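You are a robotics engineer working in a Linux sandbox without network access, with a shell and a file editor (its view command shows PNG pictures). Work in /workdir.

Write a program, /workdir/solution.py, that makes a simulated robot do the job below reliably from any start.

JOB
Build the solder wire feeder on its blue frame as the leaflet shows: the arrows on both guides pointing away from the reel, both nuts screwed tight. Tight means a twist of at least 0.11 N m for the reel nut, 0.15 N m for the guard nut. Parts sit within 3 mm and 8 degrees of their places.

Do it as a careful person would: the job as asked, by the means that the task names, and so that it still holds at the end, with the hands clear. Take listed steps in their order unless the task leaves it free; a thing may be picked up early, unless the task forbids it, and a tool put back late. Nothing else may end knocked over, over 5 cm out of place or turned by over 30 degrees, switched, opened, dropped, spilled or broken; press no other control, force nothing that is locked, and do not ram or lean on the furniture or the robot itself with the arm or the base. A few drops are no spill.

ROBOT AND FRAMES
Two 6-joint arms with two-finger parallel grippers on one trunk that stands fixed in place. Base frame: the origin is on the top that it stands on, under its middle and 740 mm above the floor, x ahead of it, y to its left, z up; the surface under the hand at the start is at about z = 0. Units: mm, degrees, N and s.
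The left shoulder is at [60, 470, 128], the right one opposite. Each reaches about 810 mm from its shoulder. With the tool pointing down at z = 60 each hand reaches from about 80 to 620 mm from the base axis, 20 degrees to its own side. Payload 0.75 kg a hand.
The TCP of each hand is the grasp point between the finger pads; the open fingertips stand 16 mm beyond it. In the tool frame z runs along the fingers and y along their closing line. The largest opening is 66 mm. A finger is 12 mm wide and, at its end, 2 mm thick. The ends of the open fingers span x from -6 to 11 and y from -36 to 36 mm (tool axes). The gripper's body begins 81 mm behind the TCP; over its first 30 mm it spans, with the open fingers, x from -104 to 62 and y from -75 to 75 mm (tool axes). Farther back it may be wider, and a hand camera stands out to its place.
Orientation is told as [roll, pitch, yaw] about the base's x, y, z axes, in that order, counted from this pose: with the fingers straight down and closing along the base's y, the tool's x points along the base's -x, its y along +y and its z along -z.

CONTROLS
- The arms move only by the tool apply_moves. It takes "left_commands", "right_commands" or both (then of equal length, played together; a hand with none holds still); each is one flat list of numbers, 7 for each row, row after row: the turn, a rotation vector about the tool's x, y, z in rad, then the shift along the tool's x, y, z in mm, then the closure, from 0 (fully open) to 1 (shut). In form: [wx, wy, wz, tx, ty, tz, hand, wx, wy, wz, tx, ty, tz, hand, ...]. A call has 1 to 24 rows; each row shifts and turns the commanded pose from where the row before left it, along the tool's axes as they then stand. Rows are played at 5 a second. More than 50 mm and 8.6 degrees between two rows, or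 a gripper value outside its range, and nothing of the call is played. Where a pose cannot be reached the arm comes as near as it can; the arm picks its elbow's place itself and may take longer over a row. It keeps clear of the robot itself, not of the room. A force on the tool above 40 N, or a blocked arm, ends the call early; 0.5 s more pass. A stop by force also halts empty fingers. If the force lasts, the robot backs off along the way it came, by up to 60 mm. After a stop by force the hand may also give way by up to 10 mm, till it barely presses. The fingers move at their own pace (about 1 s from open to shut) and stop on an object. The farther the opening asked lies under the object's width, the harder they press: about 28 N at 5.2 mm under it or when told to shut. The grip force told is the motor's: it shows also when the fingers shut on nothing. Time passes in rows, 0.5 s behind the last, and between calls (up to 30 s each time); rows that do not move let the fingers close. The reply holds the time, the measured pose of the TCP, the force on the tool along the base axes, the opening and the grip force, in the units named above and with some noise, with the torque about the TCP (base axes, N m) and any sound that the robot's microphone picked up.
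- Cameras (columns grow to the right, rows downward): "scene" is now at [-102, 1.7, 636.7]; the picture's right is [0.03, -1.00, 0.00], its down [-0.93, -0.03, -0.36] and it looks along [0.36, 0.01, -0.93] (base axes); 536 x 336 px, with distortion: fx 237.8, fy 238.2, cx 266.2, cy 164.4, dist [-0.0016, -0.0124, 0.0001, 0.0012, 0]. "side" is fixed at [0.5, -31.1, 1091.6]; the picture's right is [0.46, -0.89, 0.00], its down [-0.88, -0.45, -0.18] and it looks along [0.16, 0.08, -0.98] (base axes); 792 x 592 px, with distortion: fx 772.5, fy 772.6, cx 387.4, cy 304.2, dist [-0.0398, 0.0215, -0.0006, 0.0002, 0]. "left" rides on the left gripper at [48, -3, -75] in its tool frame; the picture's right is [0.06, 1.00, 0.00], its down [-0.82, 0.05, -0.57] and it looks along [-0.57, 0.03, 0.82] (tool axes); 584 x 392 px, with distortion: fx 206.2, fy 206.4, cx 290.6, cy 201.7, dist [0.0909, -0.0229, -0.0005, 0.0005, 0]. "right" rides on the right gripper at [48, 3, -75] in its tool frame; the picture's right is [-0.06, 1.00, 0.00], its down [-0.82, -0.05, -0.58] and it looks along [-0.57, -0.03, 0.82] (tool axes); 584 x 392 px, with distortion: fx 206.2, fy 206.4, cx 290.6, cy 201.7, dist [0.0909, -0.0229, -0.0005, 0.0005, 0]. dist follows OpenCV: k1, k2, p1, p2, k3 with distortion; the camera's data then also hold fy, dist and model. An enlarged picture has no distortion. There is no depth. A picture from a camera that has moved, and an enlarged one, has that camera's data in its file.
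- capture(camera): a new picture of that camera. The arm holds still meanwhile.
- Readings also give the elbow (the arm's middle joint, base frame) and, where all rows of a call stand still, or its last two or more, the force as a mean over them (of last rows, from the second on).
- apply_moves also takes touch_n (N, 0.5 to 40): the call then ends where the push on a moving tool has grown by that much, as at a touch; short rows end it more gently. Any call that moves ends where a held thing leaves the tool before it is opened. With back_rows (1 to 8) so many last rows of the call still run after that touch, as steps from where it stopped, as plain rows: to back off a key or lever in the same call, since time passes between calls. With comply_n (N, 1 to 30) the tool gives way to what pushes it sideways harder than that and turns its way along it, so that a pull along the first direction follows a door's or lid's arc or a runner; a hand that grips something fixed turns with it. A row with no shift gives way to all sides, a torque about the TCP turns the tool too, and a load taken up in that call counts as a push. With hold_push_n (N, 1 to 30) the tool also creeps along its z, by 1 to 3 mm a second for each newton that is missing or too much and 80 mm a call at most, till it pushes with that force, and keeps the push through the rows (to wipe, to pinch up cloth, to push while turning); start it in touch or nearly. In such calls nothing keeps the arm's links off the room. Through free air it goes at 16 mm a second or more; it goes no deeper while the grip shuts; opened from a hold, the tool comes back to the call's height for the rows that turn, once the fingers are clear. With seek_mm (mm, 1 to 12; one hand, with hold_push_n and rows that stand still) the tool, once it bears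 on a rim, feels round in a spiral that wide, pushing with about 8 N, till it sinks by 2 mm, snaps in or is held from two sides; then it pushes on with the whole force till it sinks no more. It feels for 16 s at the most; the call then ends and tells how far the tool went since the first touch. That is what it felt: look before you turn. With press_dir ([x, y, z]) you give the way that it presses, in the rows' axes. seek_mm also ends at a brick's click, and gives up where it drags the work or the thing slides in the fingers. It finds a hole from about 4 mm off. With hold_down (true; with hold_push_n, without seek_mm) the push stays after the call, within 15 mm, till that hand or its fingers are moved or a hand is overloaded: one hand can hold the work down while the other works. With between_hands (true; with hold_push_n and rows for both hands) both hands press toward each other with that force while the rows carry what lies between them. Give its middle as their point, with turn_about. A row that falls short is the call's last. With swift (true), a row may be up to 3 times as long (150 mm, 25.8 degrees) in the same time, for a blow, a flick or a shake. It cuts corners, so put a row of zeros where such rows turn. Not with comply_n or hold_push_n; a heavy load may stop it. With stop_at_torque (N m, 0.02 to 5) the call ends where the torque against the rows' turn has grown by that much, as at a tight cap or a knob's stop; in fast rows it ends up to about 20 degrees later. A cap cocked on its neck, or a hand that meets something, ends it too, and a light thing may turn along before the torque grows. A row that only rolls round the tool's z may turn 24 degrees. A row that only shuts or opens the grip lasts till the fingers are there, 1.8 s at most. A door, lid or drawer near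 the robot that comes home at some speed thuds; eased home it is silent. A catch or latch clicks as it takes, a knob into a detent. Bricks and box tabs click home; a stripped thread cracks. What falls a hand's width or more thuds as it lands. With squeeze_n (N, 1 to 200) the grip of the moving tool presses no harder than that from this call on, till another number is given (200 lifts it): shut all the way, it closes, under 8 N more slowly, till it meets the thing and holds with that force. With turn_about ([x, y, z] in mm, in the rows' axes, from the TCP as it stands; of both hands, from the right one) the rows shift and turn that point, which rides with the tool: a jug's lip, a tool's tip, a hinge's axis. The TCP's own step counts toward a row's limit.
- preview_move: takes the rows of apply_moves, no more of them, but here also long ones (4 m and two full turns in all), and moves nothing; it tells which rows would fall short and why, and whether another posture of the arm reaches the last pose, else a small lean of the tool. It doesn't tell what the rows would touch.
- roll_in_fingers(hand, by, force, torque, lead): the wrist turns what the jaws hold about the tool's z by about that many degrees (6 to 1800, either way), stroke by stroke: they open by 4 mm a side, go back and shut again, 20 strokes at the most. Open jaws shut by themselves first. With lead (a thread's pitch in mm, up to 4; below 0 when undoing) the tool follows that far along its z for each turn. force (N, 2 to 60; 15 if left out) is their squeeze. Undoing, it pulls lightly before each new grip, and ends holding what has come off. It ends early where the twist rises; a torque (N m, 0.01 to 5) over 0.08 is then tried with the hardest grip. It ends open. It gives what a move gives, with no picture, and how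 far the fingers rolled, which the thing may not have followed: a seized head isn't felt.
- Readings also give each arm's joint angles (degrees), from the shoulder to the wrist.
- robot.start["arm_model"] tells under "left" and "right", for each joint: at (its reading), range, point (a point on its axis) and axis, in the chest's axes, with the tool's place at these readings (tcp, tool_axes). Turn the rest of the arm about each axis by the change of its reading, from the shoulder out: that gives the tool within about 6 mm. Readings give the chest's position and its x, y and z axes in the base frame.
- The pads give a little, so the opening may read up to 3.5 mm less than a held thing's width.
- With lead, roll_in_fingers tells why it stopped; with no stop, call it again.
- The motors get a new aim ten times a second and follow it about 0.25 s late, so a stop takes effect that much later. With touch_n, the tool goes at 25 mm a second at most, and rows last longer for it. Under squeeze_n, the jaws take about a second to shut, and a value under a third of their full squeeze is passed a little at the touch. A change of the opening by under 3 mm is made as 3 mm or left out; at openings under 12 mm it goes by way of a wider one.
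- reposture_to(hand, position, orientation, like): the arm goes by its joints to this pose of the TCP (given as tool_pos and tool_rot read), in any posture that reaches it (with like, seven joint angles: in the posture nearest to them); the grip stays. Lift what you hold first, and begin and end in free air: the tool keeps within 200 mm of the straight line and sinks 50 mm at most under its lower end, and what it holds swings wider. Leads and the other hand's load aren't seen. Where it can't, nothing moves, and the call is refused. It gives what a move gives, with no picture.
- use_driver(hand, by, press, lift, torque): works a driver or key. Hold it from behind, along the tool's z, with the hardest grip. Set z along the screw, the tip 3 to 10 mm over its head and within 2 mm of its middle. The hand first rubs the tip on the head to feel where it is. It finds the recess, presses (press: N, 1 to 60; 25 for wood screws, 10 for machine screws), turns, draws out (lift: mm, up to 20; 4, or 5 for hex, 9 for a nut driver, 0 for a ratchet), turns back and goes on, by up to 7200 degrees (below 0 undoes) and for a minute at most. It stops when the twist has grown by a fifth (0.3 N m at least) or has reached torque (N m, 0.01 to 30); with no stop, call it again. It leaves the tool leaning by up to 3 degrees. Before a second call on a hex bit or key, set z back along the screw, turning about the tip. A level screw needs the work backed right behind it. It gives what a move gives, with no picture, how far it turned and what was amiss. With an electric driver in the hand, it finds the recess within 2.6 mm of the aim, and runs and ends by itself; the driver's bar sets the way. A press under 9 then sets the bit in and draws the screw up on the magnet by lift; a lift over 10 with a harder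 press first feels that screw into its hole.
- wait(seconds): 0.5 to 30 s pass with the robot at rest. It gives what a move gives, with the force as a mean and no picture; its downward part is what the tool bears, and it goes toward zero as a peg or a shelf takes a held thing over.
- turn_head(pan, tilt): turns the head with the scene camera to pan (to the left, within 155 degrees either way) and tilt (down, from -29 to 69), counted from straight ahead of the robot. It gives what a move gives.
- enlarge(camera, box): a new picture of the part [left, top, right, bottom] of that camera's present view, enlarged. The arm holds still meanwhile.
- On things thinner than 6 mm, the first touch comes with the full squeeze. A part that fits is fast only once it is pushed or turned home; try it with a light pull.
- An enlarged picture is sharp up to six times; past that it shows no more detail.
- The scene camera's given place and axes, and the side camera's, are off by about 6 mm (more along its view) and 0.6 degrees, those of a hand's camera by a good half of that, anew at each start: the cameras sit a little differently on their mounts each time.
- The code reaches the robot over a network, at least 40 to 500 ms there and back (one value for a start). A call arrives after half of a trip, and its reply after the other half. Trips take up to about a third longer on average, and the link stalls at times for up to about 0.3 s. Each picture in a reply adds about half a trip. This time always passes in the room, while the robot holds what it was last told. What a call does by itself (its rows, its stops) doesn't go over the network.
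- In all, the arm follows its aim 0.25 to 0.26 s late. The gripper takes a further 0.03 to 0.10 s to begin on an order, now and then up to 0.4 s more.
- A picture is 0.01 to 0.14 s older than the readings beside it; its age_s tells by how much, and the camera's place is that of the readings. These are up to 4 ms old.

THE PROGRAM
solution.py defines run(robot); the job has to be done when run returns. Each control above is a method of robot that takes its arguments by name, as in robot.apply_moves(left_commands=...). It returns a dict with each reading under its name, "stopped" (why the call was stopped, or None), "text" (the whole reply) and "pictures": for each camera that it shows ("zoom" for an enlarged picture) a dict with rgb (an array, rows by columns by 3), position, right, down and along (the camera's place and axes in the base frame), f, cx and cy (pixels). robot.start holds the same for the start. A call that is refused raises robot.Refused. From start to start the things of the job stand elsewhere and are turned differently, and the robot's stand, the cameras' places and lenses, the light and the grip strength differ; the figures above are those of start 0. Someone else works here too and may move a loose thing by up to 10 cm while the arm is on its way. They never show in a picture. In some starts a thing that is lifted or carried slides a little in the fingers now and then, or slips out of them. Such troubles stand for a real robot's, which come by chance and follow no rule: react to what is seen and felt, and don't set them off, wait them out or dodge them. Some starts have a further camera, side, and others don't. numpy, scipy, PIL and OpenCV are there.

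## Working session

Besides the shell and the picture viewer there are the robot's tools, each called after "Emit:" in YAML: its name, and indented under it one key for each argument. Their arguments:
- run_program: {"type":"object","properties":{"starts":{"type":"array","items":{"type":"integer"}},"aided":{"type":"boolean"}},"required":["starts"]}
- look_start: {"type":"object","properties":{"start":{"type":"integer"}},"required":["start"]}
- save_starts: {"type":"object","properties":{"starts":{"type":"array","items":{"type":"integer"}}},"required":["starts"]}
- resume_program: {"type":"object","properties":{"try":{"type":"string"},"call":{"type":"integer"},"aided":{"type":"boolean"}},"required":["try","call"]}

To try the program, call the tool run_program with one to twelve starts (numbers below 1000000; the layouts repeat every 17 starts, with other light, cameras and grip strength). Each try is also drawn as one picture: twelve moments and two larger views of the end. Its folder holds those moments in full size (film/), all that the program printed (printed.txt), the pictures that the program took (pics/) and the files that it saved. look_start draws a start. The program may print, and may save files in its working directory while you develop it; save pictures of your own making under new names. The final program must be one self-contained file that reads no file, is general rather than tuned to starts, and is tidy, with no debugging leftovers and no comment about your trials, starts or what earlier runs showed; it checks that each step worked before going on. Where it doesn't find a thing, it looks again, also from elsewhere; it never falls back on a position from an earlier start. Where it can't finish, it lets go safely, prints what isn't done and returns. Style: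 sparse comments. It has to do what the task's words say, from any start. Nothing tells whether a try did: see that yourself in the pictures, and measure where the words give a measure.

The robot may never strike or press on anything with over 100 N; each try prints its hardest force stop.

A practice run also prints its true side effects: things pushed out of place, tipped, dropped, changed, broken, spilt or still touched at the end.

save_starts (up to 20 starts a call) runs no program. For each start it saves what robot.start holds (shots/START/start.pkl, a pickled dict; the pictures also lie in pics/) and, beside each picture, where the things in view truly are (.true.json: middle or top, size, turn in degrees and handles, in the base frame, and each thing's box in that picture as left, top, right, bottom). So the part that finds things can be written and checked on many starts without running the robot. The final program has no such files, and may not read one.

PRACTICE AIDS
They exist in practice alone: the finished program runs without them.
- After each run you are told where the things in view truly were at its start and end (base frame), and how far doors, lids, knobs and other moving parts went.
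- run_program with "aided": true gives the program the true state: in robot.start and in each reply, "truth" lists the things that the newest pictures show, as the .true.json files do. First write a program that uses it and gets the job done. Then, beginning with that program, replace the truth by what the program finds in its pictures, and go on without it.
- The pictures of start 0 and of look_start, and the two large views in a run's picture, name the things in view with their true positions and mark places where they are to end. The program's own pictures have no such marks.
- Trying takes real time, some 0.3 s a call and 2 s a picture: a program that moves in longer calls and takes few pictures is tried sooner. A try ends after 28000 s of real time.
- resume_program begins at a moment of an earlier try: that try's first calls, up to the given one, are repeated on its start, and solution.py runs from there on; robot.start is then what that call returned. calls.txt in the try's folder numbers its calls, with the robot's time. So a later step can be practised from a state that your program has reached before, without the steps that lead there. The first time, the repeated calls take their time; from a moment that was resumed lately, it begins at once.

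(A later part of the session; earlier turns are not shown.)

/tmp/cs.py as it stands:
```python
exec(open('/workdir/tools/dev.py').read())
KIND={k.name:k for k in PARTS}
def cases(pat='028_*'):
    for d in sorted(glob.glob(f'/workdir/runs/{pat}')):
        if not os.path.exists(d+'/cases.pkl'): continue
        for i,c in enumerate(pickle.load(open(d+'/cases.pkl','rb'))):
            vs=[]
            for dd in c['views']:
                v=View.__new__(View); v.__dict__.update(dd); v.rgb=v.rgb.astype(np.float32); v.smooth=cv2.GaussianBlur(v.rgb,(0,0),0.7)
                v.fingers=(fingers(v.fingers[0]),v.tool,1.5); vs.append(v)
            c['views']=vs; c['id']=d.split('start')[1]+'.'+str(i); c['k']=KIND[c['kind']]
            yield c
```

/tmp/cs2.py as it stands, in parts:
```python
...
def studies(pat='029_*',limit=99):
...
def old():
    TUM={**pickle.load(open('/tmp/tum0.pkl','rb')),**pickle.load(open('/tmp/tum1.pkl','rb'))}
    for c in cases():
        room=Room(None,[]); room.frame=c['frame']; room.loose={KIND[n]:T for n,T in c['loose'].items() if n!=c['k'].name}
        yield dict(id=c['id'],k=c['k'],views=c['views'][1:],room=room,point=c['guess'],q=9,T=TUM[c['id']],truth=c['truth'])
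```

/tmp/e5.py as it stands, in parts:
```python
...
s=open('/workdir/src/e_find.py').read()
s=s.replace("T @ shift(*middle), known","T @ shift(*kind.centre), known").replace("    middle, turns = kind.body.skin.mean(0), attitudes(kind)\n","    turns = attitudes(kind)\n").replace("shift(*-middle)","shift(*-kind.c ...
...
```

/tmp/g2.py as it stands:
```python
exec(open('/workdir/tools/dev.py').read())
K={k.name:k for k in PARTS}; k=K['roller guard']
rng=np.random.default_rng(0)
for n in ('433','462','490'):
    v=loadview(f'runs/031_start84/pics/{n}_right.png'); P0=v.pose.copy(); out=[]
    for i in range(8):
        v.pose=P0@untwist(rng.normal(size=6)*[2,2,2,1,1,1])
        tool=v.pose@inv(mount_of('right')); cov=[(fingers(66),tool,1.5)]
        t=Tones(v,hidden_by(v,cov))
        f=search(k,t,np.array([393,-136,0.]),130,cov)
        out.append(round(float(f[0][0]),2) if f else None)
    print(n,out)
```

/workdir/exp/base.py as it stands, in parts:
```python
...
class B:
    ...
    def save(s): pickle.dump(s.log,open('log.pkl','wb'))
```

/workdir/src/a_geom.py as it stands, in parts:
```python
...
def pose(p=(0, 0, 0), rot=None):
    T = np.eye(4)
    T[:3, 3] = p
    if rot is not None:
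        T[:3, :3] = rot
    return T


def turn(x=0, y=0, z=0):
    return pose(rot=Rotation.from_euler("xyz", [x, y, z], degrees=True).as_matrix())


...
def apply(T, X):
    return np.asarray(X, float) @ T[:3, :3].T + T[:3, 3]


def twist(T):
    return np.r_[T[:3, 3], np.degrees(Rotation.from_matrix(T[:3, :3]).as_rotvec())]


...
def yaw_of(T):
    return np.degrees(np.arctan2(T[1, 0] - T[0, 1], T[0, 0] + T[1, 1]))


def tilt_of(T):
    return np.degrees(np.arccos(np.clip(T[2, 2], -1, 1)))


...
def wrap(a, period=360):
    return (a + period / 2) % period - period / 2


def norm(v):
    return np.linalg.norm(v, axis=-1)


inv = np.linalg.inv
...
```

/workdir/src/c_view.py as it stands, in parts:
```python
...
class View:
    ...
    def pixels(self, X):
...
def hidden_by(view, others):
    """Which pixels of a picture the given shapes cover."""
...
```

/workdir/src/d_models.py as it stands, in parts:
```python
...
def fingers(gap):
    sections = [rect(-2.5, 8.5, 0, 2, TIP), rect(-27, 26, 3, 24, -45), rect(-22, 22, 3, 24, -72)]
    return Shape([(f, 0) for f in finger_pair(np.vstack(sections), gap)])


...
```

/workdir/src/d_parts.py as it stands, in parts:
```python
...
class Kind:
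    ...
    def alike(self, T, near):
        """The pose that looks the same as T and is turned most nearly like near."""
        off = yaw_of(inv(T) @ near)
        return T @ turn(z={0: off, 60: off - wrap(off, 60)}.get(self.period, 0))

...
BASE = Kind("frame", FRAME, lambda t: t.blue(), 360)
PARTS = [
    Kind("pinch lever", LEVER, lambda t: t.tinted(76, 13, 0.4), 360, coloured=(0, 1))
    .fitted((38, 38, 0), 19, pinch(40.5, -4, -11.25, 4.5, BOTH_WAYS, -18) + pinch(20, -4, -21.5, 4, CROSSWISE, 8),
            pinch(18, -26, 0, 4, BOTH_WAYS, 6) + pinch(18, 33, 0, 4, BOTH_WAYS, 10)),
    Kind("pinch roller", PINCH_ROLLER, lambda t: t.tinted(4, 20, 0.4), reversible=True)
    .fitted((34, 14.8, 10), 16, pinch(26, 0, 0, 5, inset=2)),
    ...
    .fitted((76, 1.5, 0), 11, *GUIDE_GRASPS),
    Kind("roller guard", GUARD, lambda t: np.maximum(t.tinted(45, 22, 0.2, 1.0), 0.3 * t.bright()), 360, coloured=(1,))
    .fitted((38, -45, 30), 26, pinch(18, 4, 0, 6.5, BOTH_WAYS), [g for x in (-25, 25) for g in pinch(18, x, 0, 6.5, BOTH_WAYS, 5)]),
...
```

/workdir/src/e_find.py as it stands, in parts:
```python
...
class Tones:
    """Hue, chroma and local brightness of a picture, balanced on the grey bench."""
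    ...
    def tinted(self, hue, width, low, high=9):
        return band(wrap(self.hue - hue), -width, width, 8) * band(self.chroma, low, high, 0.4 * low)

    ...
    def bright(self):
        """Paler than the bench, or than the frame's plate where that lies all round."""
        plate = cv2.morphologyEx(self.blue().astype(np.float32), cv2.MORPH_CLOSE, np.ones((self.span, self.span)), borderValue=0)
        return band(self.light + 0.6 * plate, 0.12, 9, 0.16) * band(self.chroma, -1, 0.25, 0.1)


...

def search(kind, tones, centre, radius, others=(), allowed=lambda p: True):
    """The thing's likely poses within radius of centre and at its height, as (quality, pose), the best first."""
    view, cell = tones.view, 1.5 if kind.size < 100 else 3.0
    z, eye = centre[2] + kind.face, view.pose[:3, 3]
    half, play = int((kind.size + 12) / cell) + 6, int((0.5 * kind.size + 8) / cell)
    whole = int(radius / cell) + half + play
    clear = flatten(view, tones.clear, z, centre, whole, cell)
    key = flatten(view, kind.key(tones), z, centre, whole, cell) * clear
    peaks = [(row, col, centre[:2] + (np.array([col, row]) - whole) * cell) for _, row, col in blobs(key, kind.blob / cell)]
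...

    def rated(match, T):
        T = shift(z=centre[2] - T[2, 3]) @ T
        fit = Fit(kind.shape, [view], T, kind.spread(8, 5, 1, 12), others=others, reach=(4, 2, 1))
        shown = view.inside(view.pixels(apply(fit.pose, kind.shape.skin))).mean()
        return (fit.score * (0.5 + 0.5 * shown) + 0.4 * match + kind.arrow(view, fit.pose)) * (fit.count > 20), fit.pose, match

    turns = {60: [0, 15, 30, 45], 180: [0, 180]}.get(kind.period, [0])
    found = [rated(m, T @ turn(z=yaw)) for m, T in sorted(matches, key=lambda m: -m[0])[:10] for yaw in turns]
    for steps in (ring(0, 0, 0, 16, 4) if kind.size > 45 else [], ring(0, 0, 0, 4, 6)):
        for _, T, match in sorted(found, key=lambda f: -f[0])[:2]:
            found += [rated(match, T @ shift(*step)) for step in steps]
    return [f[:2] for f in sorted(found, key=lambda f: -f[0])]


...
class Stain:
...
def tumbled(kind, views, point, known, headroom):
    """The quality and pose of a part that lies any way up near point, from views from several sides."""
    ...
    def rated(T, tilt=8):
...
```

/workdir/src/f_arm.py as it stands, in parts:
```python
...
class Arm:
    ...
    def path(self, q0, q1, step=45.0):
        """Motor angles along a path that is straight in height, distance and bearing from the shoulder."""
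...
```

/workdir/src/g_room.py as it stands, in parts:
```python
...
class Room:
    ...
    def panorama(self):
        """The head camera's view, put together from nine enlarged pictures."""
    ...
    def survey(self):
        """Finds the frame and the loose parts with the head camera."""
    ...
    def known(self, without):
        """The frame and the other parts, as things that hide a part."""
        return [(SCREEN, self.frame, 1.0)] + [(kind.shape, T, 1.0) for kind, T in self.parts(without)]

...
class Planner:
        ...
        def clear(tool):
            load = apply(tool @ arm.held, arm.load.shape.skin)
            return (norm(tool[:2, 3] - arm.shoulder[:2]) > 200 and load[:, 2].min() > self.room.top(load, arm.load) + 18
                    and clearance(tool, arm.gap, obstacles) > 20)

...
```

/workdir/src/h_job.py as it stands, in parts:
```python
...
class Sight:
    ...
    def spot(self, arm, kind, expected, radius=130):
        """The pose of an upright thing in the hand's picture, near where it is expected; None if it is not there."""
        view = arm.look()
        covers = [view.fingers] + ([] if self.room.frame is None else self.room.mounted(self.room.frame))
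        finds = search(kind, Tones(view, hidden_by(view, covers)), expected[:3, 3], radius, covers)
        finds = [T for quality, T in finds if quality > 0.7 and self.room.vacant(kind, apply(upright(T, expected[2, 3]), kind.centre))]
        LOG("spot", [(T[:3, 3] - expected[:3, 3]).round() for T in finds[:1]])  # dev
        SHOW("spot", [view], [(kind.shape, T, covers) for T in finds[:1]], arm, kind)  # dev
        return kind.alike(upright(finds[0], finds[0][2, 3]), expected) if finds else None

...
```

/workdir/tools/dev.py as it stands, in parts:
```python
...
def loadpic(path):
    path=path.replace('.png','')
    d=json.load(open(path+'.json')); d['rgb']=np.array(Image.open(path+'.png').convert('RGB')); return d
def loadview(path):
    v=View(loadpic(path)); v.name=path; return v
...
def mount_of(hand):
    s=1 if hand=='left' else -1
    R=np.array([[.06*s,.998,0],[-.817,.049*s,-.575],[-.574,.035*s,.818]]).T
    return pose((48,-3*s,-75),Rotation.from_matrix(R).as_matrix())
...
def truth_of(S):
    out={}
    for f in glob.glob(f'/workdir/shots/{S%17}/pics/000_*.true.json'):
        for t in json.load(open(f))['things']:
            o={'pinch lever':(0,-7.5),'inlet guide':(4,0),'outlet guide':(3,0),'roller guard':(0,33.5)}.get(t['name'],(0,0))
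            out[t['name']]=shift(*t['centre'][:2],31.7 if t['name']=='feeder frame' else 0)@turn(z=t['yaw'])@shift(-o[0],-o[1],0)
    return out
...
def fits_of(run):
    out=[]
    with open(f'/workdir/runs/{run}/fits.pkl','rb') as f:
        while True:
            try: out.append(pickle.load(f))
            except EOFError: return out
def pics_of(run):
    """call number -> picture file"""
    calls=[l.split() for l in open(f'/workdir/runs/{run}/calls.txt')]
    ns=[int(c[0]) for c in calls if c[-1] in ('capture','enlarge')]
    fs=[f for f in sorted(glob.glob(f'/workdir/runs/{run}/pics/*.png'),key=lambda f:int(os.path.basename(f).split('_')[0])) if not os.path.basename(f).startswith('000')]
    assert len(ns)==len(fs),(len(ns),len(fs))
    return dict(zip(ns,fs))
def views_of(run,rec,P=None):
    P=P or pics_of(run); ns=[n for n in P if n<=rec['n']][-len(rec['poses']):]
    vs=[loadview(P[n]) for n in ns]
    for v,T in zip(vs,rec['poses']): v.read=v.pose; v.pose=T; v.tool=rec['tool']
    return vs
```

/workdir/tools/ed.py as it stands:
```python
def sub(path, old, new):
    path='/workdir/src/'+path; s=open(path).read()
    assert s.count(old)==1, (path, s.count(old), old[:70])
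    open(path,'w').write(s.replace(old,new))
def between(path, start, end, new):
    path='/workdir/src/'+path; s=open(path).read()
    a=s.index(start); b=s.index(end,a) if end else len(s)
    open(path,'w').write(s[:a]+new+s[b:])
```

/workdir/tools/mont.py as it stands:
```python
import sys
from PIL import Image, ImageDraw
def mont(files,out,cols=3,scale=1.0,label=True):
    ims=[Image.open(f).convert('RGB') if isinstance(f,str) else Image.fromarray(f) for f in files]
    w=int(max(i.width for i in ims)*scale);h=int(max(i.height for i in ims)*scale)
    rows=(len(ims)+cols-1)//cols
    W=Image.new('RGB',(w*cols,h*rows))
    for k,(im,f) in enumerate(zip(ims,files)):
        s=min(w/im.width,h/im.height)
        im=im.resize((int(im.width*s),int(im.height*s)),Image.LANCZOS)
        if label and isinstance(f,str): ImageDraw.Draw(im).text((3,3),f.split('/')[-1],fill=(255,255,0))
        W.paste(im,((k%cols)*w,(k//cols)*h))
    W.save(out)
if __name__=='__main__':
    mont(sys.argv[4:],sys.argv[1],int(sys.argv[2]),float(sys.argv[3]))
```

Emit:
save_starts:
  starts: [1000,1001,1002,1003,1004,1005,1006,1007,1008,1009,1010,1011,1012,1013,1014,1015,1016,1017,1018,1019]

```text
shots/1000: start.pkl, pics/000_scene.true.json, pics/000_right.true.json, pics/000_left.true.json, pics/000_side.true.json
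shots/1001: start.pkl, pics/000_scene.true.json, pics/000_right.true.json, pics/000_left.true.json, pics/000_side.true.json
shots/1002: start.pkl, pics/000_scene.true.json, pics/000_right.true.json, pics/000_left.true.json, pics/000_side.true.json
shots/1003: start.pkl, pics/000_scene.true.json, pics/000_right.true.json, pics/000_left.true.json, pics/000_side.true.json
shots/1004: start.pkl, pics/000_scene.true.json, pics/000_right.true.json, pics/000_left.true.json, pics/000_side.true.json
shots/1005: start.pkl, pics/000_scene.true.json, pics/000_right.true.json, pics/000_left.true.json, pics/000_side.true.json
shots/1006: start.pkl, pics/000_scene.true.json, pics/000_right.true.json, pics/000_left.true.json, pics/000_side.true.json
shots/1007: start.pkl, pics/000_scene.true.json, pics/000_right.true.json, pics/000_left.true.json, pics/000_side.true.json
shots/1008: start.pkl, pics/000_scene.true.json, pics/000_right.true.json, pics/000_left.true.json, pics/000_side.true.json
shots/1009: start.pkl, pics/000_scene.true.json, pics/000_right.true.json, pics/000_left.true.json, pics/000_side.true.json
shots/1010: start.pkl, pics/000_scene.true.json, pics/000_right.true.json, pics/000_left.true.json, pics/000_side.true.json
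shots/1011: start.pkl, pics/000_scene.true.json, pics/000_right.true.json, pics/000_left.true.json, pics/000_side.true.json
shots/1012: start.pkl, pics/000_scene.true.json, pics/000_right.true.json, pics/000_left.true.json, pics/000_side.true.json
shots/1013: start.pkl, pics/000_scene.true.json, pics/000_right.true.json, pics/000_left.true.json, pics/000_side.true.json
shots/1014: start.pkl, pics/000_scene.true.json, pics/000_right.true.json, pics/000_left.true.json, pics/000_side.true.json
shots/1015: start.pkl, pics/000_scene.true.json, pics/000_right.true.json, pics/000_left.true.json, pics/000_side.true.json
shots/1016: start.pkl, pics/000_scene.true.json, pics/000_right.true.json, pics/000_left.true.json, pics/000_side.true.json
shots/1017: start.pkl, pics/000_scene.true.json, pics/000_right.true.json, pics/000_left.true.json, pics/000_side.true.json
shots/1018: start.pkl, pics/000_scene.true.json, pics/000_right.true.json, pics/000_left.true.json, pics/000_side.true.json
shots/1019: start.pkl, pics/000_scene.true.json, pics/000_right.true.json, pics/000_left.true.json, pics/000_side.true.json
```

Emit:
save_starts:
  starts: [1020,1021,1022,1023,1024,1025,1026,1027,1028,1029,1030,1031,1032,1033,1034,1035,1036,1037,1038,1039]

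```text
shots/1020: start.pkl, pics/000_scene.true.json, pics/000_right.true.json, pics/000_left.true.json, pics/000_side.true.json
shots/1021: start.pkl, pics/000_scene.true.json, pics/000_right.true.json, pics/000_left.true.json, pics/000_side.true.json
shots/1022: start.pkl, pics/000_scene.true.json, pics/000_right.true.json, pics/000_left.true.json, pics/000_side.true.json
shots/1023: start.pkl, pics/000_scene.true.json, pics/000_right.true.json, pics/000_left.true.json, pics/000_side.true.json
shots/1024: start.pkl, pics/000_scene.true.json, pics/000_right.true.json, pics/000_left.true.json, pics/000_side.true.json
shots/1025: start.pkl, pics/000_scene.true.json, pics/000_right.true.json, pics/000_left.true.json, pics/000_side.true.json
shots/1026: start.pkl, pics/000_scene.true.json, pics/000_right.true.json, pics/000_left.true.json, pics/000_side.true.json
shots/1027: start.pkl, pics/000_scene.true.json, pics/000_right.true.json, pics/000_left.true.json, pics/000_side.true.json
shots/1028: start.pkl, pics/000_scene.true.json, pics/000_right.true.json, pics/000_left.true.json, pics/000_side.true.json
shots/1029: start.pkl, pics/000_scene.true.json, pics/000_right.true.json, pics/000_left.true.json, pics/000_side.true.json
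shots/1030: start.pkl, pics/000_scene.true.json, pics/000_right.true.json, pics/000_left.true.json, pics/000_side.true.json
shots/1031: start.pkl, pics/000_scene.true.json, pics/000_right.true.json, pics/000_left.true.json, pics/000_side.true.json
shots/1032: start.pkl, pics/000_scene.true.json, pics/000_right.true.json, pics/000_left.true.json, pics/000_side.true.json
shots/1033: start.pkl, pics/000_scene.true.json, pics/000_right.true.json, pics/000_left.true.json, pics/000_side.true.json
shots/1034: start.pkl, pics/000_scene.true.json, pics/000_right.true.json, pics/000_left.true.json, pics/000_side.true.json
shots/1035: start.pkl, pics/000_scene.true.json, pics/000_right.true.json, pics/000_left.true.json, pics/000_side.true.json
shots/1036: start.pkl, pics/000_scene.true.json, pics/000_right.true.json, pics/000_left.true.json, pics/000_side.true.json
shots/1037: start.pkl, pics/000_scene.true.json, pics/000_right.true.json, pics/000_left.true.json, pics/000_side.true.json
shots/1038: start.pkl, pics/000_scene.true.json, pics/000_right.true.json, pics/000_left.true.json, pics/000_side.true.json
shots/1039: start.pkl, pics/000_scene.true.json, pics/000_right.true.json, pics/000_left.true.json, pics/000_side.true.json
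```

Emit:
save_starts:
  starts: [1040,1041,1042,1043,1044,1045,1046,1047,1048,1049,1050,1051,1052,1053,1054,1055,1056,1057,1058,1059]

```text
shots/1040: start.pkl, pics/000_scene.true.json, pics/000_right.true.json, pics/000_left.true.json, pics/000_side.true.json
shots/1041: start.pkl, pics/000_scene.true.json, pics/000_right.true.json, pics/000_left.true.json, pics/000_side.true.json
shots/1042: start.pkl, pics/000_scene.true.json, pics/000_right.true.json, pics/000_left.true.json, pics/000_side.true.json
shots/1043: start.pkl, pics/000_scene.true.json, pics/000_right.true.json, pics/000_left.true.json, pics/000_side.true.json
shots/1044: start.pkl, pics/000_scene.true.json, pics/000_right.true.json, pics/000_left.true.json, pics/000_side.true.json
shots/1045: start.pkl, pics/000_scene.true.json, pics/000_right.true.json, pics/000_left.true.json, pics/000_side.true.json
shots/1046: start.pkl, pics/000_scene.true.json, pics/000_right.true.json, pics/000_left.true.json, pics/000_side.true.json
shots/1047: start.pkl, pics/000_scene.true.json, pics/000_right.true.json, pics/000_left.true.json, pics/000_side.true.json
shots/1048: start.pkl, pics/000_scene.true.json, pics/000_right.true.json, pics/000_left.true.json, pics/000_side.true.json
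shots/1049: start.pkl, pics/000_scene.true.json, pics/000_right.true.json, pics/000_left.true.json, pics/000_side.true.json
shots/1050: start.pkl, pics/000_scene.true.json, pics/000_right.true.json, pics/000_left.true.json, pics/000_side.true.json
shots/1051: start.pkl, pics/000_scene.true.json, pics/000_right.true.json, pics/000_left.true.json, pics/000_side.true.json
shots/1052: start.pkl, pics/000_scene.true.json, pics/000_right.true.json, pics/000_left.true.json, pics/000_side.true.json
shots/1053: start.pkl, pics/000_scene.true.json, pics/000_right.true.json, pics/000_left.true.json, pics/000_side.true.json
shots/1054: start.pkl, pics/000_scene.true.json, pics/000_right.true.json, pics/000_left.true.json, pics/000_side.true.json
shots/1055: start.pkl, pics/000_scene.true.json, pics/000_right.true.json, pics/000_left.true.json, pics/000_side.true.json
shots/1056: start.pkl, pics/000_scene.true.json, pics/000_right.true.json, pics/000_left.true.json, pics/000_side.true.json
shots/1057: start.pkl, pics/000_scene.true.json, pics/000_right.true.json, pics/000_left.true.json, pics/000_side.true.json
shots/1058: start.pkl, pics/000_scene.true.json, pics/000_right.true.json, pics/000_left.true.json, pics/000_side.true.json
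shots/1059: start.pkl, pics/000_scene.true.json, pics/000_right.true.json, pics/000_left.true.json, pics/000_side.true.json
```

```bash
cd /workdir; sed -n 78,120p tools/dev.py; python3 -c "
import json; d=json.load(open('shots/0/pics/000_left.true.json')); print(d['things'][:2])"; for r in runs/0{24,25,26,27,28,29,30}_*; do [ -f $r/fits.pkl ] && echo -n "$(basename $r) "; done
```

```text
            except EOFError: return out
def pics_of(run):
    """call number -> picture file"""
    calls=[l.split() for l in open(f'/workdir/runs/{run}/calls.txt')]
    ns=[int(c[0]) for c in calls if c[-1] in ('capture','enlarge')]
    fs=[f for f in sorted(glob.glob(f'/workdir/runs/{run}/pics/*.png'),key=lambda f:int(os.path.basename(f).split('_')[0])) if not os.path.basename(f).startswith('000')]
    assert len(ns)==len(fs),(len(ns),len(fs))
    return dict(zip(ns,fs))
def views_of(run,rec,P=None):
    P=P or pics_of(run); ns=[n for n in P if n<=rec['n']][-len(rec['poses']):]
    vs=[loadview(P[n]) for n in ns]
    for v,T in zip(vs,rec['poses']): v.read=v.pose; v.pose=T; v.tool=rec['tool']
    return vs
[{'name': 'feeder frame', 'centre': [161.0, 27.0, 46.0], 'size': [204.0, 116.0, 91.0], 'yaw': -93.0, 'tilt': 0, 'foot_top_z': [0.0, 91.0]}, {'name': 'cork brake disc', 'centre': [319.0, 338.0, 6.0], 'size': [42.0, 42.0, 11.0], 'yaw': 90.0, 'tilt': 0, 'foot_top_z': [0.0, 11.0], 'box': [433, 80, 478, 119]}]
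024_start2 024_start6 024_start8 024_start9 027_start34 027_start38 027_start39 027_start41 027_start43 027_start44 027_start45 027_start46 027_start47 027_start48 027_start49 027_start50 028_start1 028_start10 028_start11 028_start13 028_start14 028_start2 028_start3 028_start4 028_start5 028_start6 028_start7 028_start8 029_start51 029_start52 029_start53 029_start54 029_start55 029_start56 029_start57 029_start58 029_start59 029_start60 029_start61 029_start62 030_start63 030_start64 030_start65 030_start66 030_start67 030_start68 030_start69 030_start70 030_start71 030_start72 030_start73 030_start74 
```

```bash
cd /workdir; cat > /tmp/h1.py <<'E'
exec(open('/workdir/tools/dev.py').read())
K={k.name:k for k in PARTS}; K['feeder frame']=BASE
NOM={'pinch lever':76,'pinch roller':4,'drive roller':77,'outlet guide':158,'roller guard':52,'guard nut':82,'cork brake disc':59,'wire reel':42,'feeder frame':-118}
rows=[]
for d in sorted(glob.glob('/workdir/shots/*')):
    S=int(os.path.basename(d))
    for cam in ('scene','left','right'):
        v=loadview(f'{d}/pics/000_{cam}.png')
        hid=None
        if cam!='scene':
            tool=v.pose@inv(mount_of(cam)); hid=hidden_by(v,[(fingers(66),tool,1.5)])
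        t=Tones(v,hid)
        for th in json.load(open(f'{d}/pics/000_{cam}.true.json'))['things']:
            if th['name'] not in NOM or 'box' not in th: continue
            l,tp,r,b=th['box']; w=np.s_[tp:b+1,l:r+1]
            m=(np.abs(wrap(t.hue[w]-NOM[th['name']]))<30)&(t.chroma[w]>0.2)&(t.clear[w]>0)
            m=cv2.erode(m.astype(np.uint8),np.ones((3,3),np.uint8),borderValue=0)>0
            if m.sum()<12: continue
            key=K[th['name']].key(t)[w][m]
            rows.append((S,cam,th['name'],NOM[th['name']]+np.median(wrap(t.hue[w][m]-NOM[th['name']])),np.median(t.chroma[w][m]),key.mean(),m.sum()))
pickle.dump(rows,open('/tmp/h1.pkl','wb'))
for n in NOM:
    for grp in (('scene',),('left','right')):
        R=[r for r in rows if r[2]==n and r[1] in grp]
        if not R: continue
        a=np.array([r[3:6] for r in R],float); p=lambda x,f:' '.join(f%v for v in np.percentile(x,[0,5,50,95,100]))
        print(f"{n:16}{grp[0]:6}n{len(R):4} hue {p(a[:,0],'%4.0f')} | chroma {p(a[:,1],'%.2f')} | key {p(a[:,2],'%.2f')}")
E
python3 /tmp/h1.py
```

```text
Traceback (most recent call last):
  File "/tmp/h1.py", line 17, in <module>
    m=cv2.erode(m.astype(np.uint8),np.ones((3,3),np.uint8),borderValue=0)>0
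      ~~~~~~~~~^^^^^^^^^^^^^^^^^^^^^^^^^^^^^^^^^^^^^^^^^^^^^^^^^^^^^^^^^^
cv2.error: OpenCV(4.12.0) /io/opencv/modules/imgproc/src/morph.dispatch.cpp:1025: error: (-215:Assertion failed) !src.empty() in function 'erode'
```

```bash
cd /workdir; cat > /tmp/h2.py <<'E'
exec(open('/workdir/tools/dev.py').read())
K={k.name:k for k in PARTS}
rows=[]
for d in sorted(glob.glob('/workdir/runs/0[23][7890]_*')):
    run=os.path.basename(d)
    if not os.path.exists(d+'/fits.pkl'): continue
    try: P=pics_of(run)
    except Exception as e: continue
    for rec in fits_of(run):
        if rec['tag']!='spot' or not rec['T'] or rec['kind'] not in K: continue
        k=K[rec['kind']]; v=views_of(run,rec,P)[0]; T=rec['T'][0]
        cov=[(fingers(round(rec['gap'])),rec['tool'],1.5)]
        t=Tones(v,hidden_by(v,cov)); m=np.zeros(t.hue.shape,np.uint8)
        for patch in k.patches: cv2.fillConvexPoly(m,cv2.convexHull(v.pixels(apply(T,patch)).astype(np.int32)),1)
        m=(cv2.erode(m,np.ones((3,3),np.uint8))>0)&(t.clear>0)
        if m.sum()<12: continue
        h=np.degrees(np.angle(np.mean(t.chroma[m]*np.exp(1j*np.radians(t.hue[m])))))
        rows.append((run,rec['n'],k.name,h,np.median(t.chroma[m]),k.key(t)[m].mean(),np.median(t.light[m])))
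pickle.dump(rows,open('/tmp/h2.pkl','wb'))
for n in K:
    R=[r for r in rows if r[2]==n]
    a=np.array([r[3:7] for r in R],float); p=lambda x,f:' '.join(f%v for v in np.percentile(x,[0,5,50,95,100]))
    print(f"{n:16}n{len(R):4} hue {p(a[:,0],'%4.0f')} | chroma {p(a[:,1],'%.2f')} | key {p(a[:,2],'%.2f')} | light {p(a[:,3],'%.2f')}")
E
python3 /tmp/h2.py
```

```text
pinch lever     n  73 hue   74   74   75   76   76 | chroma 0.79 0.80 0.84 0.87 0.91 | key 0.91 0.96 0.97 0.98 0.98 | light -0.27 -0.19 -0.11 -0.02 0.03
pinch roller    n  66 hue    5    5    5    6    7 | chroma 0.69 0.74 0.80 0.87 0.92 | key 0.62 0.63 0.70 0.73 0.74 | light -0.62 -0.57 -0.51 -0.44 -0.41
drive roller    n  65 hue   73   74   75   76   79 | chroma 0.86 0.86 0.90 0.92 1.11 | key 0.85 0.87 0.90 0.95 0.97 | light -0.88 -0.60 -0.47 -0.11 -0.03
inlet guide     n  58 hue   36   45   58   90  171 | chroma 0.01 0.02 0.04 0.05 0.05 | key 0.64 0.88 0.90 0.91 0.92 | light 0.16 0.39 0.44 0.49 0.62
outlet guide    n  52 hue  152  153  156  159  160 | chroma 0.88 0.93 1.00 1.13 1.22 | key 0.79 0.82 0.88 0.94 0.96 | light -0.53 -0.53 -0.47 -0.43 -0.36
roller guard    n  58 hue   53   55   57   61   63 | chroma 0.68 0.78 0.84 1.03 1.12 | key 0.23 0.27 0.82 0.89 0.91 | light -0.86 -0.83 -0.77 -0.68 -0.60
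guard nut       n  59 hue   79   79   80   83   88 | chroma 1.17 1.29 1.51 1.89 2.23 | key 0.81 0.89 0.93 0.95 0.96 | light -0.40 -0.37 -0.20 -0.10 -0.07
cork brake disc n  50 hue   56   57   58   59   60 | chroma 0.53 0.58 0.59 0.61 0.63 | key 0.96 0.96 0.96 0.97 0.98 | light -0.22 -0.21 -0.17 -0.14 -0.08
wire reel       n  44 hue   42   43   45   48   54 | chroma 0.98 1.04 1.14 1.21 1.48 | key 0.78 0.97 0.98 0.99 0.99 | light -0.42 -0.37 -0.32 -0.26 -0.24
reel nut        n  42 hue  -70  -43    1   16   24 | chroma 0.02 0.02 0.03 0.04 0.04 | key 0.99 1.00 1.00 1.00 1.00 | light -1.47 -1.27 -1.17 -0.98 -0.87
```

```bash
cd /workdir; sed -i "s|l,tp,r,b=th\['box'\]; w=np.s_\[tp:b+1,l:r+1\]|l,tp,r,b=np.maximum(th['box'],0); w=np.s_[tp:b+1,l:r+1]\n            if t.hue[w].size<4: continue|" /tmp/h1.py; python3 /tmp/h1.py
```

```text
pinch lever     scene n  77 hue   72   73   74   75   85 | chroma 0.63 0.65 0.71 0.77 0.84 | key 0.77 0.98 0.99 1.00 1.00
pinch lever     left  n  46 hue   73   73   75   76   76 | chroma 0.74 0.75 0.80 0.88 0.92 | key 0.98 0.99 1.00 1.00 1.00
pinch roller    scene n  77 hue   -0    2    4    5    6 | chroma 0.42 0.48 0.63 0.81 0.86 | key 0.55 0.67 0.89 1.00 1.00
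pinch roller    left  n  88 hue    3    4    5    6    7 | chroma 0.64 0.72 0.88 0.98 1.04 | key 0.98 0.99 1.00 1.00 1.00
drive roller    scene n  77 hue   72   73   75   77   80 | chroma 0.59 0.65 0.70 0.74 0.77 | key 0.95 0.97 0.99 1.00 1.00
drive roller    left  n  83 hue   73   75   76   77   78 | chroma 0.68 0.82 0.86 0.91 0.91 | key 0.95 0.96 0.98 1.00 1.00
outlet guide    scene n  77 hue  153  155  156  158  158 | chroma 0.80 0.83 0.91 1.00 1.02 | key 0.95 0.98 1.00 1.00 1.00
outlet guide    left  n  57 hue  151  154  157  159  159 | chroma 0.49 0.70 0.95 1.16 1.18 | key 0.69 0.87 0.99 1.00 1.00
roller guard    scene n  77 hue   38   47   53   58   60 | chroma 0.34 0.55 0.75 0.97 1.00 | key 0.53 0.71 1.00 1.00 1.00
roller guard    left  n 112 hue   48   51   56   61   66 | chroma 0.58 0.67 0.84 1.05 1.28 | key 0.14 0.38 1.00 1.00 1.00
guard nut       scene n  77 hue   77   77   79   82   88 | chroma 0.60 0.89 1.10 1.35 1.49 | key 0.48 0.62 0.77 0.85 0.89
guard nut       left  n  70 hue   73   76   80   84   86 | chroma 0.65 0.80 1.29 1.75 1.78 | key 0.44 0.55 0.86 0.92 0.93
cork brake disc scene n  77 hue   54   55   56   58   59 | chroma 0.48 0.51 0.54 0.57 0.58 | key 0.96 0.97 0.99 1.00 1.00
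cork brake disc left  n  58 hue   55   56   57   59   61 | chroma 0.49 0.57 0.58 0.61 0.64 | key 0.97 0.98 0.99 1.00 1.00
wire reel       scene n  77 hue   34   37   41   46   52 | chroma 0.51 0.84 0.98 1.10 1.22 | key 0.21 0.77 0.87 0.93 0.94
wire reel       left  n  63 hue   28   29   41   47   50 | chroma 0.53 0.68 1.01 1.16 1.20 | key 0.27 0.55 0.89 0.95 0.98
feeder frame    scene n  77 hue -119 -118 -116 -115 -115 | chroma 0.46 0.47 0.48 0.51 0.54 | key 0.99 0.99 0.99 1.00 1.00
feeder frame    left  n 115 hue -120 -119 -117 -115 -115 | chroma 0.45 0.46 0.49 0.52 0.53 | key 0.99 1.00 1.00 1.00 1.00
```

```bash
cd /workdir; cat > /tmp/e3.py <<'E'
import sys; sys.path.insert(0,'/workdir/tools')
from ed import *
sub('e_find.py','''def search(kind, tones, centre, radius, others=(), allowed=lambda p: True):''','''def search(kind, tones, centre, radius, others=(), allowed=lambda p: True, guesses=()):''')
sub('e_find.py','''    found = [rated(m, T @ turn(z=yaw)) for m, T in sorted(matches, key=lambda m: -m[0])[:10] for yaw in turns]
''','''    likely = sorted(matches, key=lambda m: -m[0])[:10] + [(0.3, T) for T in guesses]
    found = [rated(m, T @ turn(z=yaw)) for m, T in likely for yaw in turns]
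''')
sub('h_job.py','''expected[:3, 3], radius, covers)
''','''expected[:3, 3], radius, covers, guesses=[expected])
''')
E
python3 /tmp/e3.py
sed -i 's/f=search(k,t,np.array(\[393,-136,0.\]),130,cov)/f=search(k,t,np.array([393,-136,0.]),130,cov,guesses=[shift(393,-136)@turn(z=170)]*int(sys.argv[1]))/' /tmp/g2.py
echo old key + guess; python3 /tmp/g2.py 1
sed -i 's/t.tinted(45, 22, 0.2, 1.0)/t.tinted(47, 23, 0.2)/' src/d_parts.py
echo new key alone; python3 /tmp/g2.py 0; cat /tmp/smoke.py | head -50; ls /tmp/*.py | tr '\n' ' '
```

```text
old key + guess
433 [0.47, 0.89, 0.89, 0.47, 0.89, 0.47, 0.84, 0.89]
462 [0.89, 0.89, 0.84, 0.89, 0.84, 0.88, 0.84, 0.89]
490 [0.9, 0.9, 0.91, 0.91, 0.57, 0.91, 0.91, 0.5]
new key alone
433 [1.09, 1.08, 1.09, 1.09, 1.08, 1.09, 1.1, 1.08]
462 [1.08, 1.09, 1.09, 1.07, 1.09, 1.09, 1.1, 1.07]
490 [1.09, 1.1, 1.1, 1.1, 1.1, 1.1, 1.1, 1.1]
exec(open('/workdir/tools/dev.py').read())
def LOG(*a): print(*a)
def SHOW(*a): pass
class R:
    def preview_move(s,**k): return {}
for S in (9,0):
    r=R(); r.start=pickle.load(open(f'/workdir/shots/{S}/start.pkl','rb'))
    job=Job(r); room=job.room; t=truth_of(S); room.frame=t['feeder frame']; room.loose={k:t[k.name] for k in PARTS}
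    v=View(r.start['pictures']['scene']); t0=time.time()
    print('frame',[(round(q,2),T[:3,3].round()) for q,T in search(BASE,Tones(v),np.array([250,0,PLATE_Z]),720,allowed=room.on_bench)[:1]],time.time()-t0)
    for k in PARTS:
        for n in range(3):
            c=next(job.planner.carries(k)); a=c.arm
            a.q=a.joints_for(shift(z=20)@c.pick@c.grasp.tool); a.load=k; a.held=inv(c.grasp.tool); a.gap=c.grasp.width
            p=job.planner.route(a,a.joints_for(a.raised(c.put@c.grasp.tool)))
            if c.final: break
            room.loose[k]=c.put; a.load=None
        if k.torque:
            a.q=a.joints_for(c.put@c.grasp.tool); a.aim=a.tool; print(S,k.name,a.hand); job.sweep(a,k)
        a.load=None; del room.loose[k]; room.seated.append(k)
import pickle
f=open('/workdir/runs/024_start6/fits.pkl','rb'); recs=[]
try:
    while 1: recs.append(pickle.load(f))
except EOFError: pass
rec=[x for x in recs if x['n']==432][0]
v=loadview('/workdir/runs/024_start6/pics/432_right.png') if os.path.exists('/workdir/runs/024_start6/pics/432_right.png') else None
print(sorted(glob.glob('/workdir/runs/024_start6/pics/*right.png'))[20:40] if v is None else '')
for p in sorted(glob.glob('/workdir/runs/024_start6/pics/4[0-9][0-9]_right.png')):
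    v=loadview(p)
    if norm(v.pose[:3,3]-rec['poses'][0][:3,3])<15:
        v.pose=rec['poses'][0]; cov=[(fingers(66),rec['tool'],1.5)]
        t0=time.time(); fs=search(PARTS[5],Tones(v,hidden_by(v,cov)),rec['T'][0][:3,3]*[1,1,0],130,cov); print(p,[(round(q,2),T[:3,3].round()) for q,T in fs[:2]],time.time()-t0)
/tmp/c1.py /tmp/c10.py /tmp/c2.py /tmp/c3.py /tmp/c4.py /tmp/c5.py /tmp/c6.py /tmp/c7.py /tmp/c8.py /tmp/c9.py /tmp/cs.py /tmp/cs2.py /tmp/e1.py /tmp/e2.py /tmp/e3.py /tmp/e4.py /tmp/e5.py /tmp/f1.py /tmp/f2.py /tmp/f3.py /tmp/final_031.py /tmp/g1.py /tmp/g2.py /tmp/g_job_old.py /tmp/h1.py /tmp/h2.py /tmp/kin.py /tmp/r1.py /tmp/r2.py /tmp/r3.py /tmp/r4.py /tmp/r5.py /tmp/reg.py /tmp/s2.py /tmp/smoke.py /tmp/t.py /tmp/t10.py /tmp/t11.py /tmp/t12.py /tmp/t13.py /tmp/t14.py /tmp/t15.py /tmp/t16.py /tmp/t2.py /tmp/t20.py /tmp/t21.py /tmp/t22.py /tmp/t23.py /tmp/t24.py /tmp/t25.py /tmp/t3.py /tmp/t30.py /tmp/t4.py /tmp/t5.py /tmp/t6.py /tmp/t7.py /tmp/t8.py /tmp/t9.py /tmp/tum.py 
```

```bash
cd /workdir; cat > /tmp/sv.py <<'E'
exec(open('/workdir/tools/dev.py').read())
def LOG(*a): pass
class R:
    def __init__(s,fs): s.fs=iter(fs)
    def turn_head(s,**k): pass
    def capture(s,camera): return {'pictures':{'scene':loadpic(next(s.fs))}}
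    def enlarge(s,camera,box): return {'pictures':{'zoom':loadpic(next(s.fs))}}
class A:
    def __init__(s,y): s.shoulder=np.array([60,y,128.])
for d in sorted(glob.glob('/workdir/runs/031_*')+glob.glob('/workdir/runs/030_*')+glob.glob('/workdir/runs/029_*'))[int(sys.argv[1])::2]:
    S=int(d.split('start')[1]); tr=truth_of(S)
    fs=sorted(glob.glob(d+'/pics/*.png'),key=lambda f:int(os.path.basename(f).split('_')[0])); fs=[f for f in fs if '/000_' not in f]
    i=next(i for i,f in enumerate(fs) if f.endswith('scene.png'))
    room=Room(R(fs[i:i+10]),[A(470),A(-470)]); room.survey()
    off=(room.frame-tr['feeder frame'])[:2,3]; out=[]
    for k in PARTS:
        if k not in room.loose: out.append(f'{k.name} MISSING'); continue
        e=norm((room.loose[k]-tr[k.name])[:2,3]-off); a=abs(yaw_of(inv(tr[k.name])@k.alike(room.loose[k],tr[k.name])))
        if e>9 or a>12: out.append(f'{k.name} {e:.0f}mm {a:.0f}deg')
    print(S,*out,sep='  ',end=' | ',flush=True)
E
(python3 /tmp/sv.py 0 > /tmp/o0 2>&1 &  python3 /tmp/sv.py 1 > /tmp/o1 2>&1; wait); cat /tmp/o0; echo; cat /tmp/o1
```

```text
51  drive roller 4mm 12deg  roller guard MISSING | 53 | 55  drive roller 2mm 16deg | 57 | 59 | 61 | 63 | 65 | 67  drive roller 6mm 16deg | 69  pinch roller 12mm 0deg  guard nut 10mm 0deg | 71 | 73  drive roller 11mm 21deg  inlet guide 12mm 0deg  outlet guide 10mm 1deg  guard nut 11mm 0deg  reel nut 9mm 0deg | 75  pinch lever 9mm 1deg  outlet guide 10mm 1deg  guard nut 11mm 0deg | 77 | 79  drive roller 4mm 14deg | 81  roller guard MISSING | 83 | 85 | 
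52  drive roller 1mm 15deg | 54  pinch lever 9mm 0deg  reel nut 9mm 0deg | 56  drive roller 4mm 30deg | 58  drive roller 2mm 14deg  roller guard MISSING | 60  drive roller 10mm 14deg  guard nut 12mm 0deg | 62 | 64  drive roller 11mm 6deg  roller guard MISSING | 66  drive roller 6mm 19deg | 68  drive roller 6mm 22deg | 70 | 72  drive roller 1mm 19deg | 74  drive roller 2mm 12deg | 76  drive roller 3mm 13deg | 78  drive roller 13mm 2deg | 80 | 82  drive roller 1mm 17deg | 84 | 86  drive roller 8mm 21deg | 
```

```bash
cd /workdir; cat > /tmp/f4.py <<'E'
exec(open('/tmp/cs2.py').read())
import itertools
LOG=lambda *a: None
cs=[c for c in itertools.chain(studies('030_*',3),studies('029_*',3),old()) if c['k'].name=='roller guard']
for c in cs[int(sys.argv[1])::2]:
    k=c['k']; q,T=tumbled(k,c['views'],c['point'],c['room'].known(k),c['room'].headroom)
    print(c['id'],f"q {c['q']:.2f}>{q:.2f} tilt {tilt_of(c['T']):.0f}>{tilt_of(T):.0f} d {norm(apply(T,k.centre)-apply(c['T'],k.centre)):.0f} a {norm(twist(inv(T)@c['T'])[3:]):.0f}",flush=True)
E
(python3 /tmp/f4.py 0 > /tmp/p0 2>&1 &  python3 /tmp/f4.py 1 > /tmp/p1 2>&1; wait); cat /tmp/p0 /tmp/p1
```

```text
66.510 q 0.96>0.96 tilt 19>19 d 0 a 0
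66.530 q -0.54>0.16 tilt 0>91 d 51 a 178
66.558 q 0.93>0.97 tilt 17>17 d 0 a 0
69.563 q 0.42>0.43 tilt 161>154 d 15 a 105
69.583 q 0.77>0.72 tilt 7>7 d 0 a 0
72.406 q 0.81>0.84 tilt 48>48 d 0 a 0
73.746 q 0.82>0.91 tilt 1>1 d 0 a 0
74.515 q 0.92>0.93 tilt 1>1 d 0 a 0
59.625 q 1.02>1.03 tilt 1>1 d 0 a 0
62.540 q 1.06>1.06 tilt 0>0 d 0 a 0
11.2 q 9.00>1.02 tilt 1>1 d 0 a 0
66.519 q 0.14>-0.11 tilt 180>0 d 9 a 180
66.543 q 0.94>0.95 tilt 18>18 d 0 a 0
68.563 q 1.03>1.07 tilt 0>0 d 0 a 0
69.573 q 0.49>0.46 tilt 165>147 d 23 a 19
69.593 q 0.80>0.47 tilt 7>169 d 20 a 176
72.444 q 1.03>1.06 tilt 0>0 d 0 a 0
73.774 q 0.80>0.90 tilt 0>0 d 0 a 0
53.497 q 1.03>1.03 tilt 0>0 d 0 a 0
61.516 q 0.99>0.97 tilt 0>0 d 0 a 0
1.3 q 9.00>0.23 tilt 135>100 d 30 a 127
2.0 q 9.00>0.96 tilt 22>22 d 0 a 0
```

```bash
cd /workdir; for r in 029_start51 029_start58 030_start64; do grep -m1 "unseen" runs/$r/log.txt; grep -m1 "survey roller guard" runs/$r/log.txt; done; cat > /tmp/sv2.py <<'E'
exec(open('/tmp/sv.py').read().split('for d in sorted')[0])
k=PARTS[5]; ims=[]
for run in ('029_start51','029_start58','030_start64','031_start81'):
    d='/workdir/runs/'+run; S=int(d.split('start')[1]); tr=truth_of(S)
    fs=sorted(glob.glob(d+'/pics/*.png'),key=lambda f:int(os.path.basename(f).split('_')[0])); fs=[f for f in fs if '/000_' not in f]
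    i=next(i for i,f in enumerate(fs) if f.endswith('scene.png'))
    room=Room(R(fs[i:i+10]),[A(470),A(-470)]); v=room.panorama(); t=Tones(v); T=tr[k.name]
    u=v.pixels(apply(T,k.centre)).astype(int); w=np.s_[u[1]-70:u[1]+70,u[0]-70:u[0]+70]; row=[v.rgb[w].astype(np.uint8)]
    for key in (lambda t: np.maximum(t.tinted(45,22,0.2,1.0),0.3*t.bright()), lambda t: np.maximum(t.tinted(47,23,0.2),0.3*t.bright())):
        k.key=key; f=search(k,t,np.array([250.,0,0]),720,(),room.on_bench)
        print(run,[(round(float(q),2),round(float(norm((X-T)[:2,3])))) for q,X in f[:3]]); row.append((key(t)[w]*255).astype(np.uint8)[...,None].repeat(3,2))
    ims.append(np.vstack(row))
Image.fromarray(cv2.resize(np.hstack(ims),None,fx=2,fy=2)).save('/tmp/m.png')
E
python3 /tmp/sv2.py
```

```text
[ 17   11] unseen []
[ 17   11] survey roller guard 0.88 [ 297. -218.    0.] -171
[ 17    8] unseen []
[ 17    8] survey roller guard 0.88 [ 358. -331.    0.] -172
[ 17   12] unseen []
[ 17   12] survey roller guard 0.79 [254. -58.   0.] -119
029_start51 [(0.68, 205), (0.67, 205), (0.63, 207)]
029_start51 [(0.35, 415), (0.35, 415), (0.35, 415)]
029_start58 [(0.88, 9), (0.88, 8), (0.88, 9)]
029_start58 [(0.72, 160), (0.71, 161), (0.71, 160)]
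030_start64 [(0.7, 216), (0.7, 215), (0.69, 217)]
030_start64 [(0.72, 216), (0.72, 215), (0.71, 217)]
031_start81 [(0.88, 2), (0.88, 2), (0.87, 2)]
031_start81 [(0.85, 279), (0.84, 279), (0.84, 279)]
```

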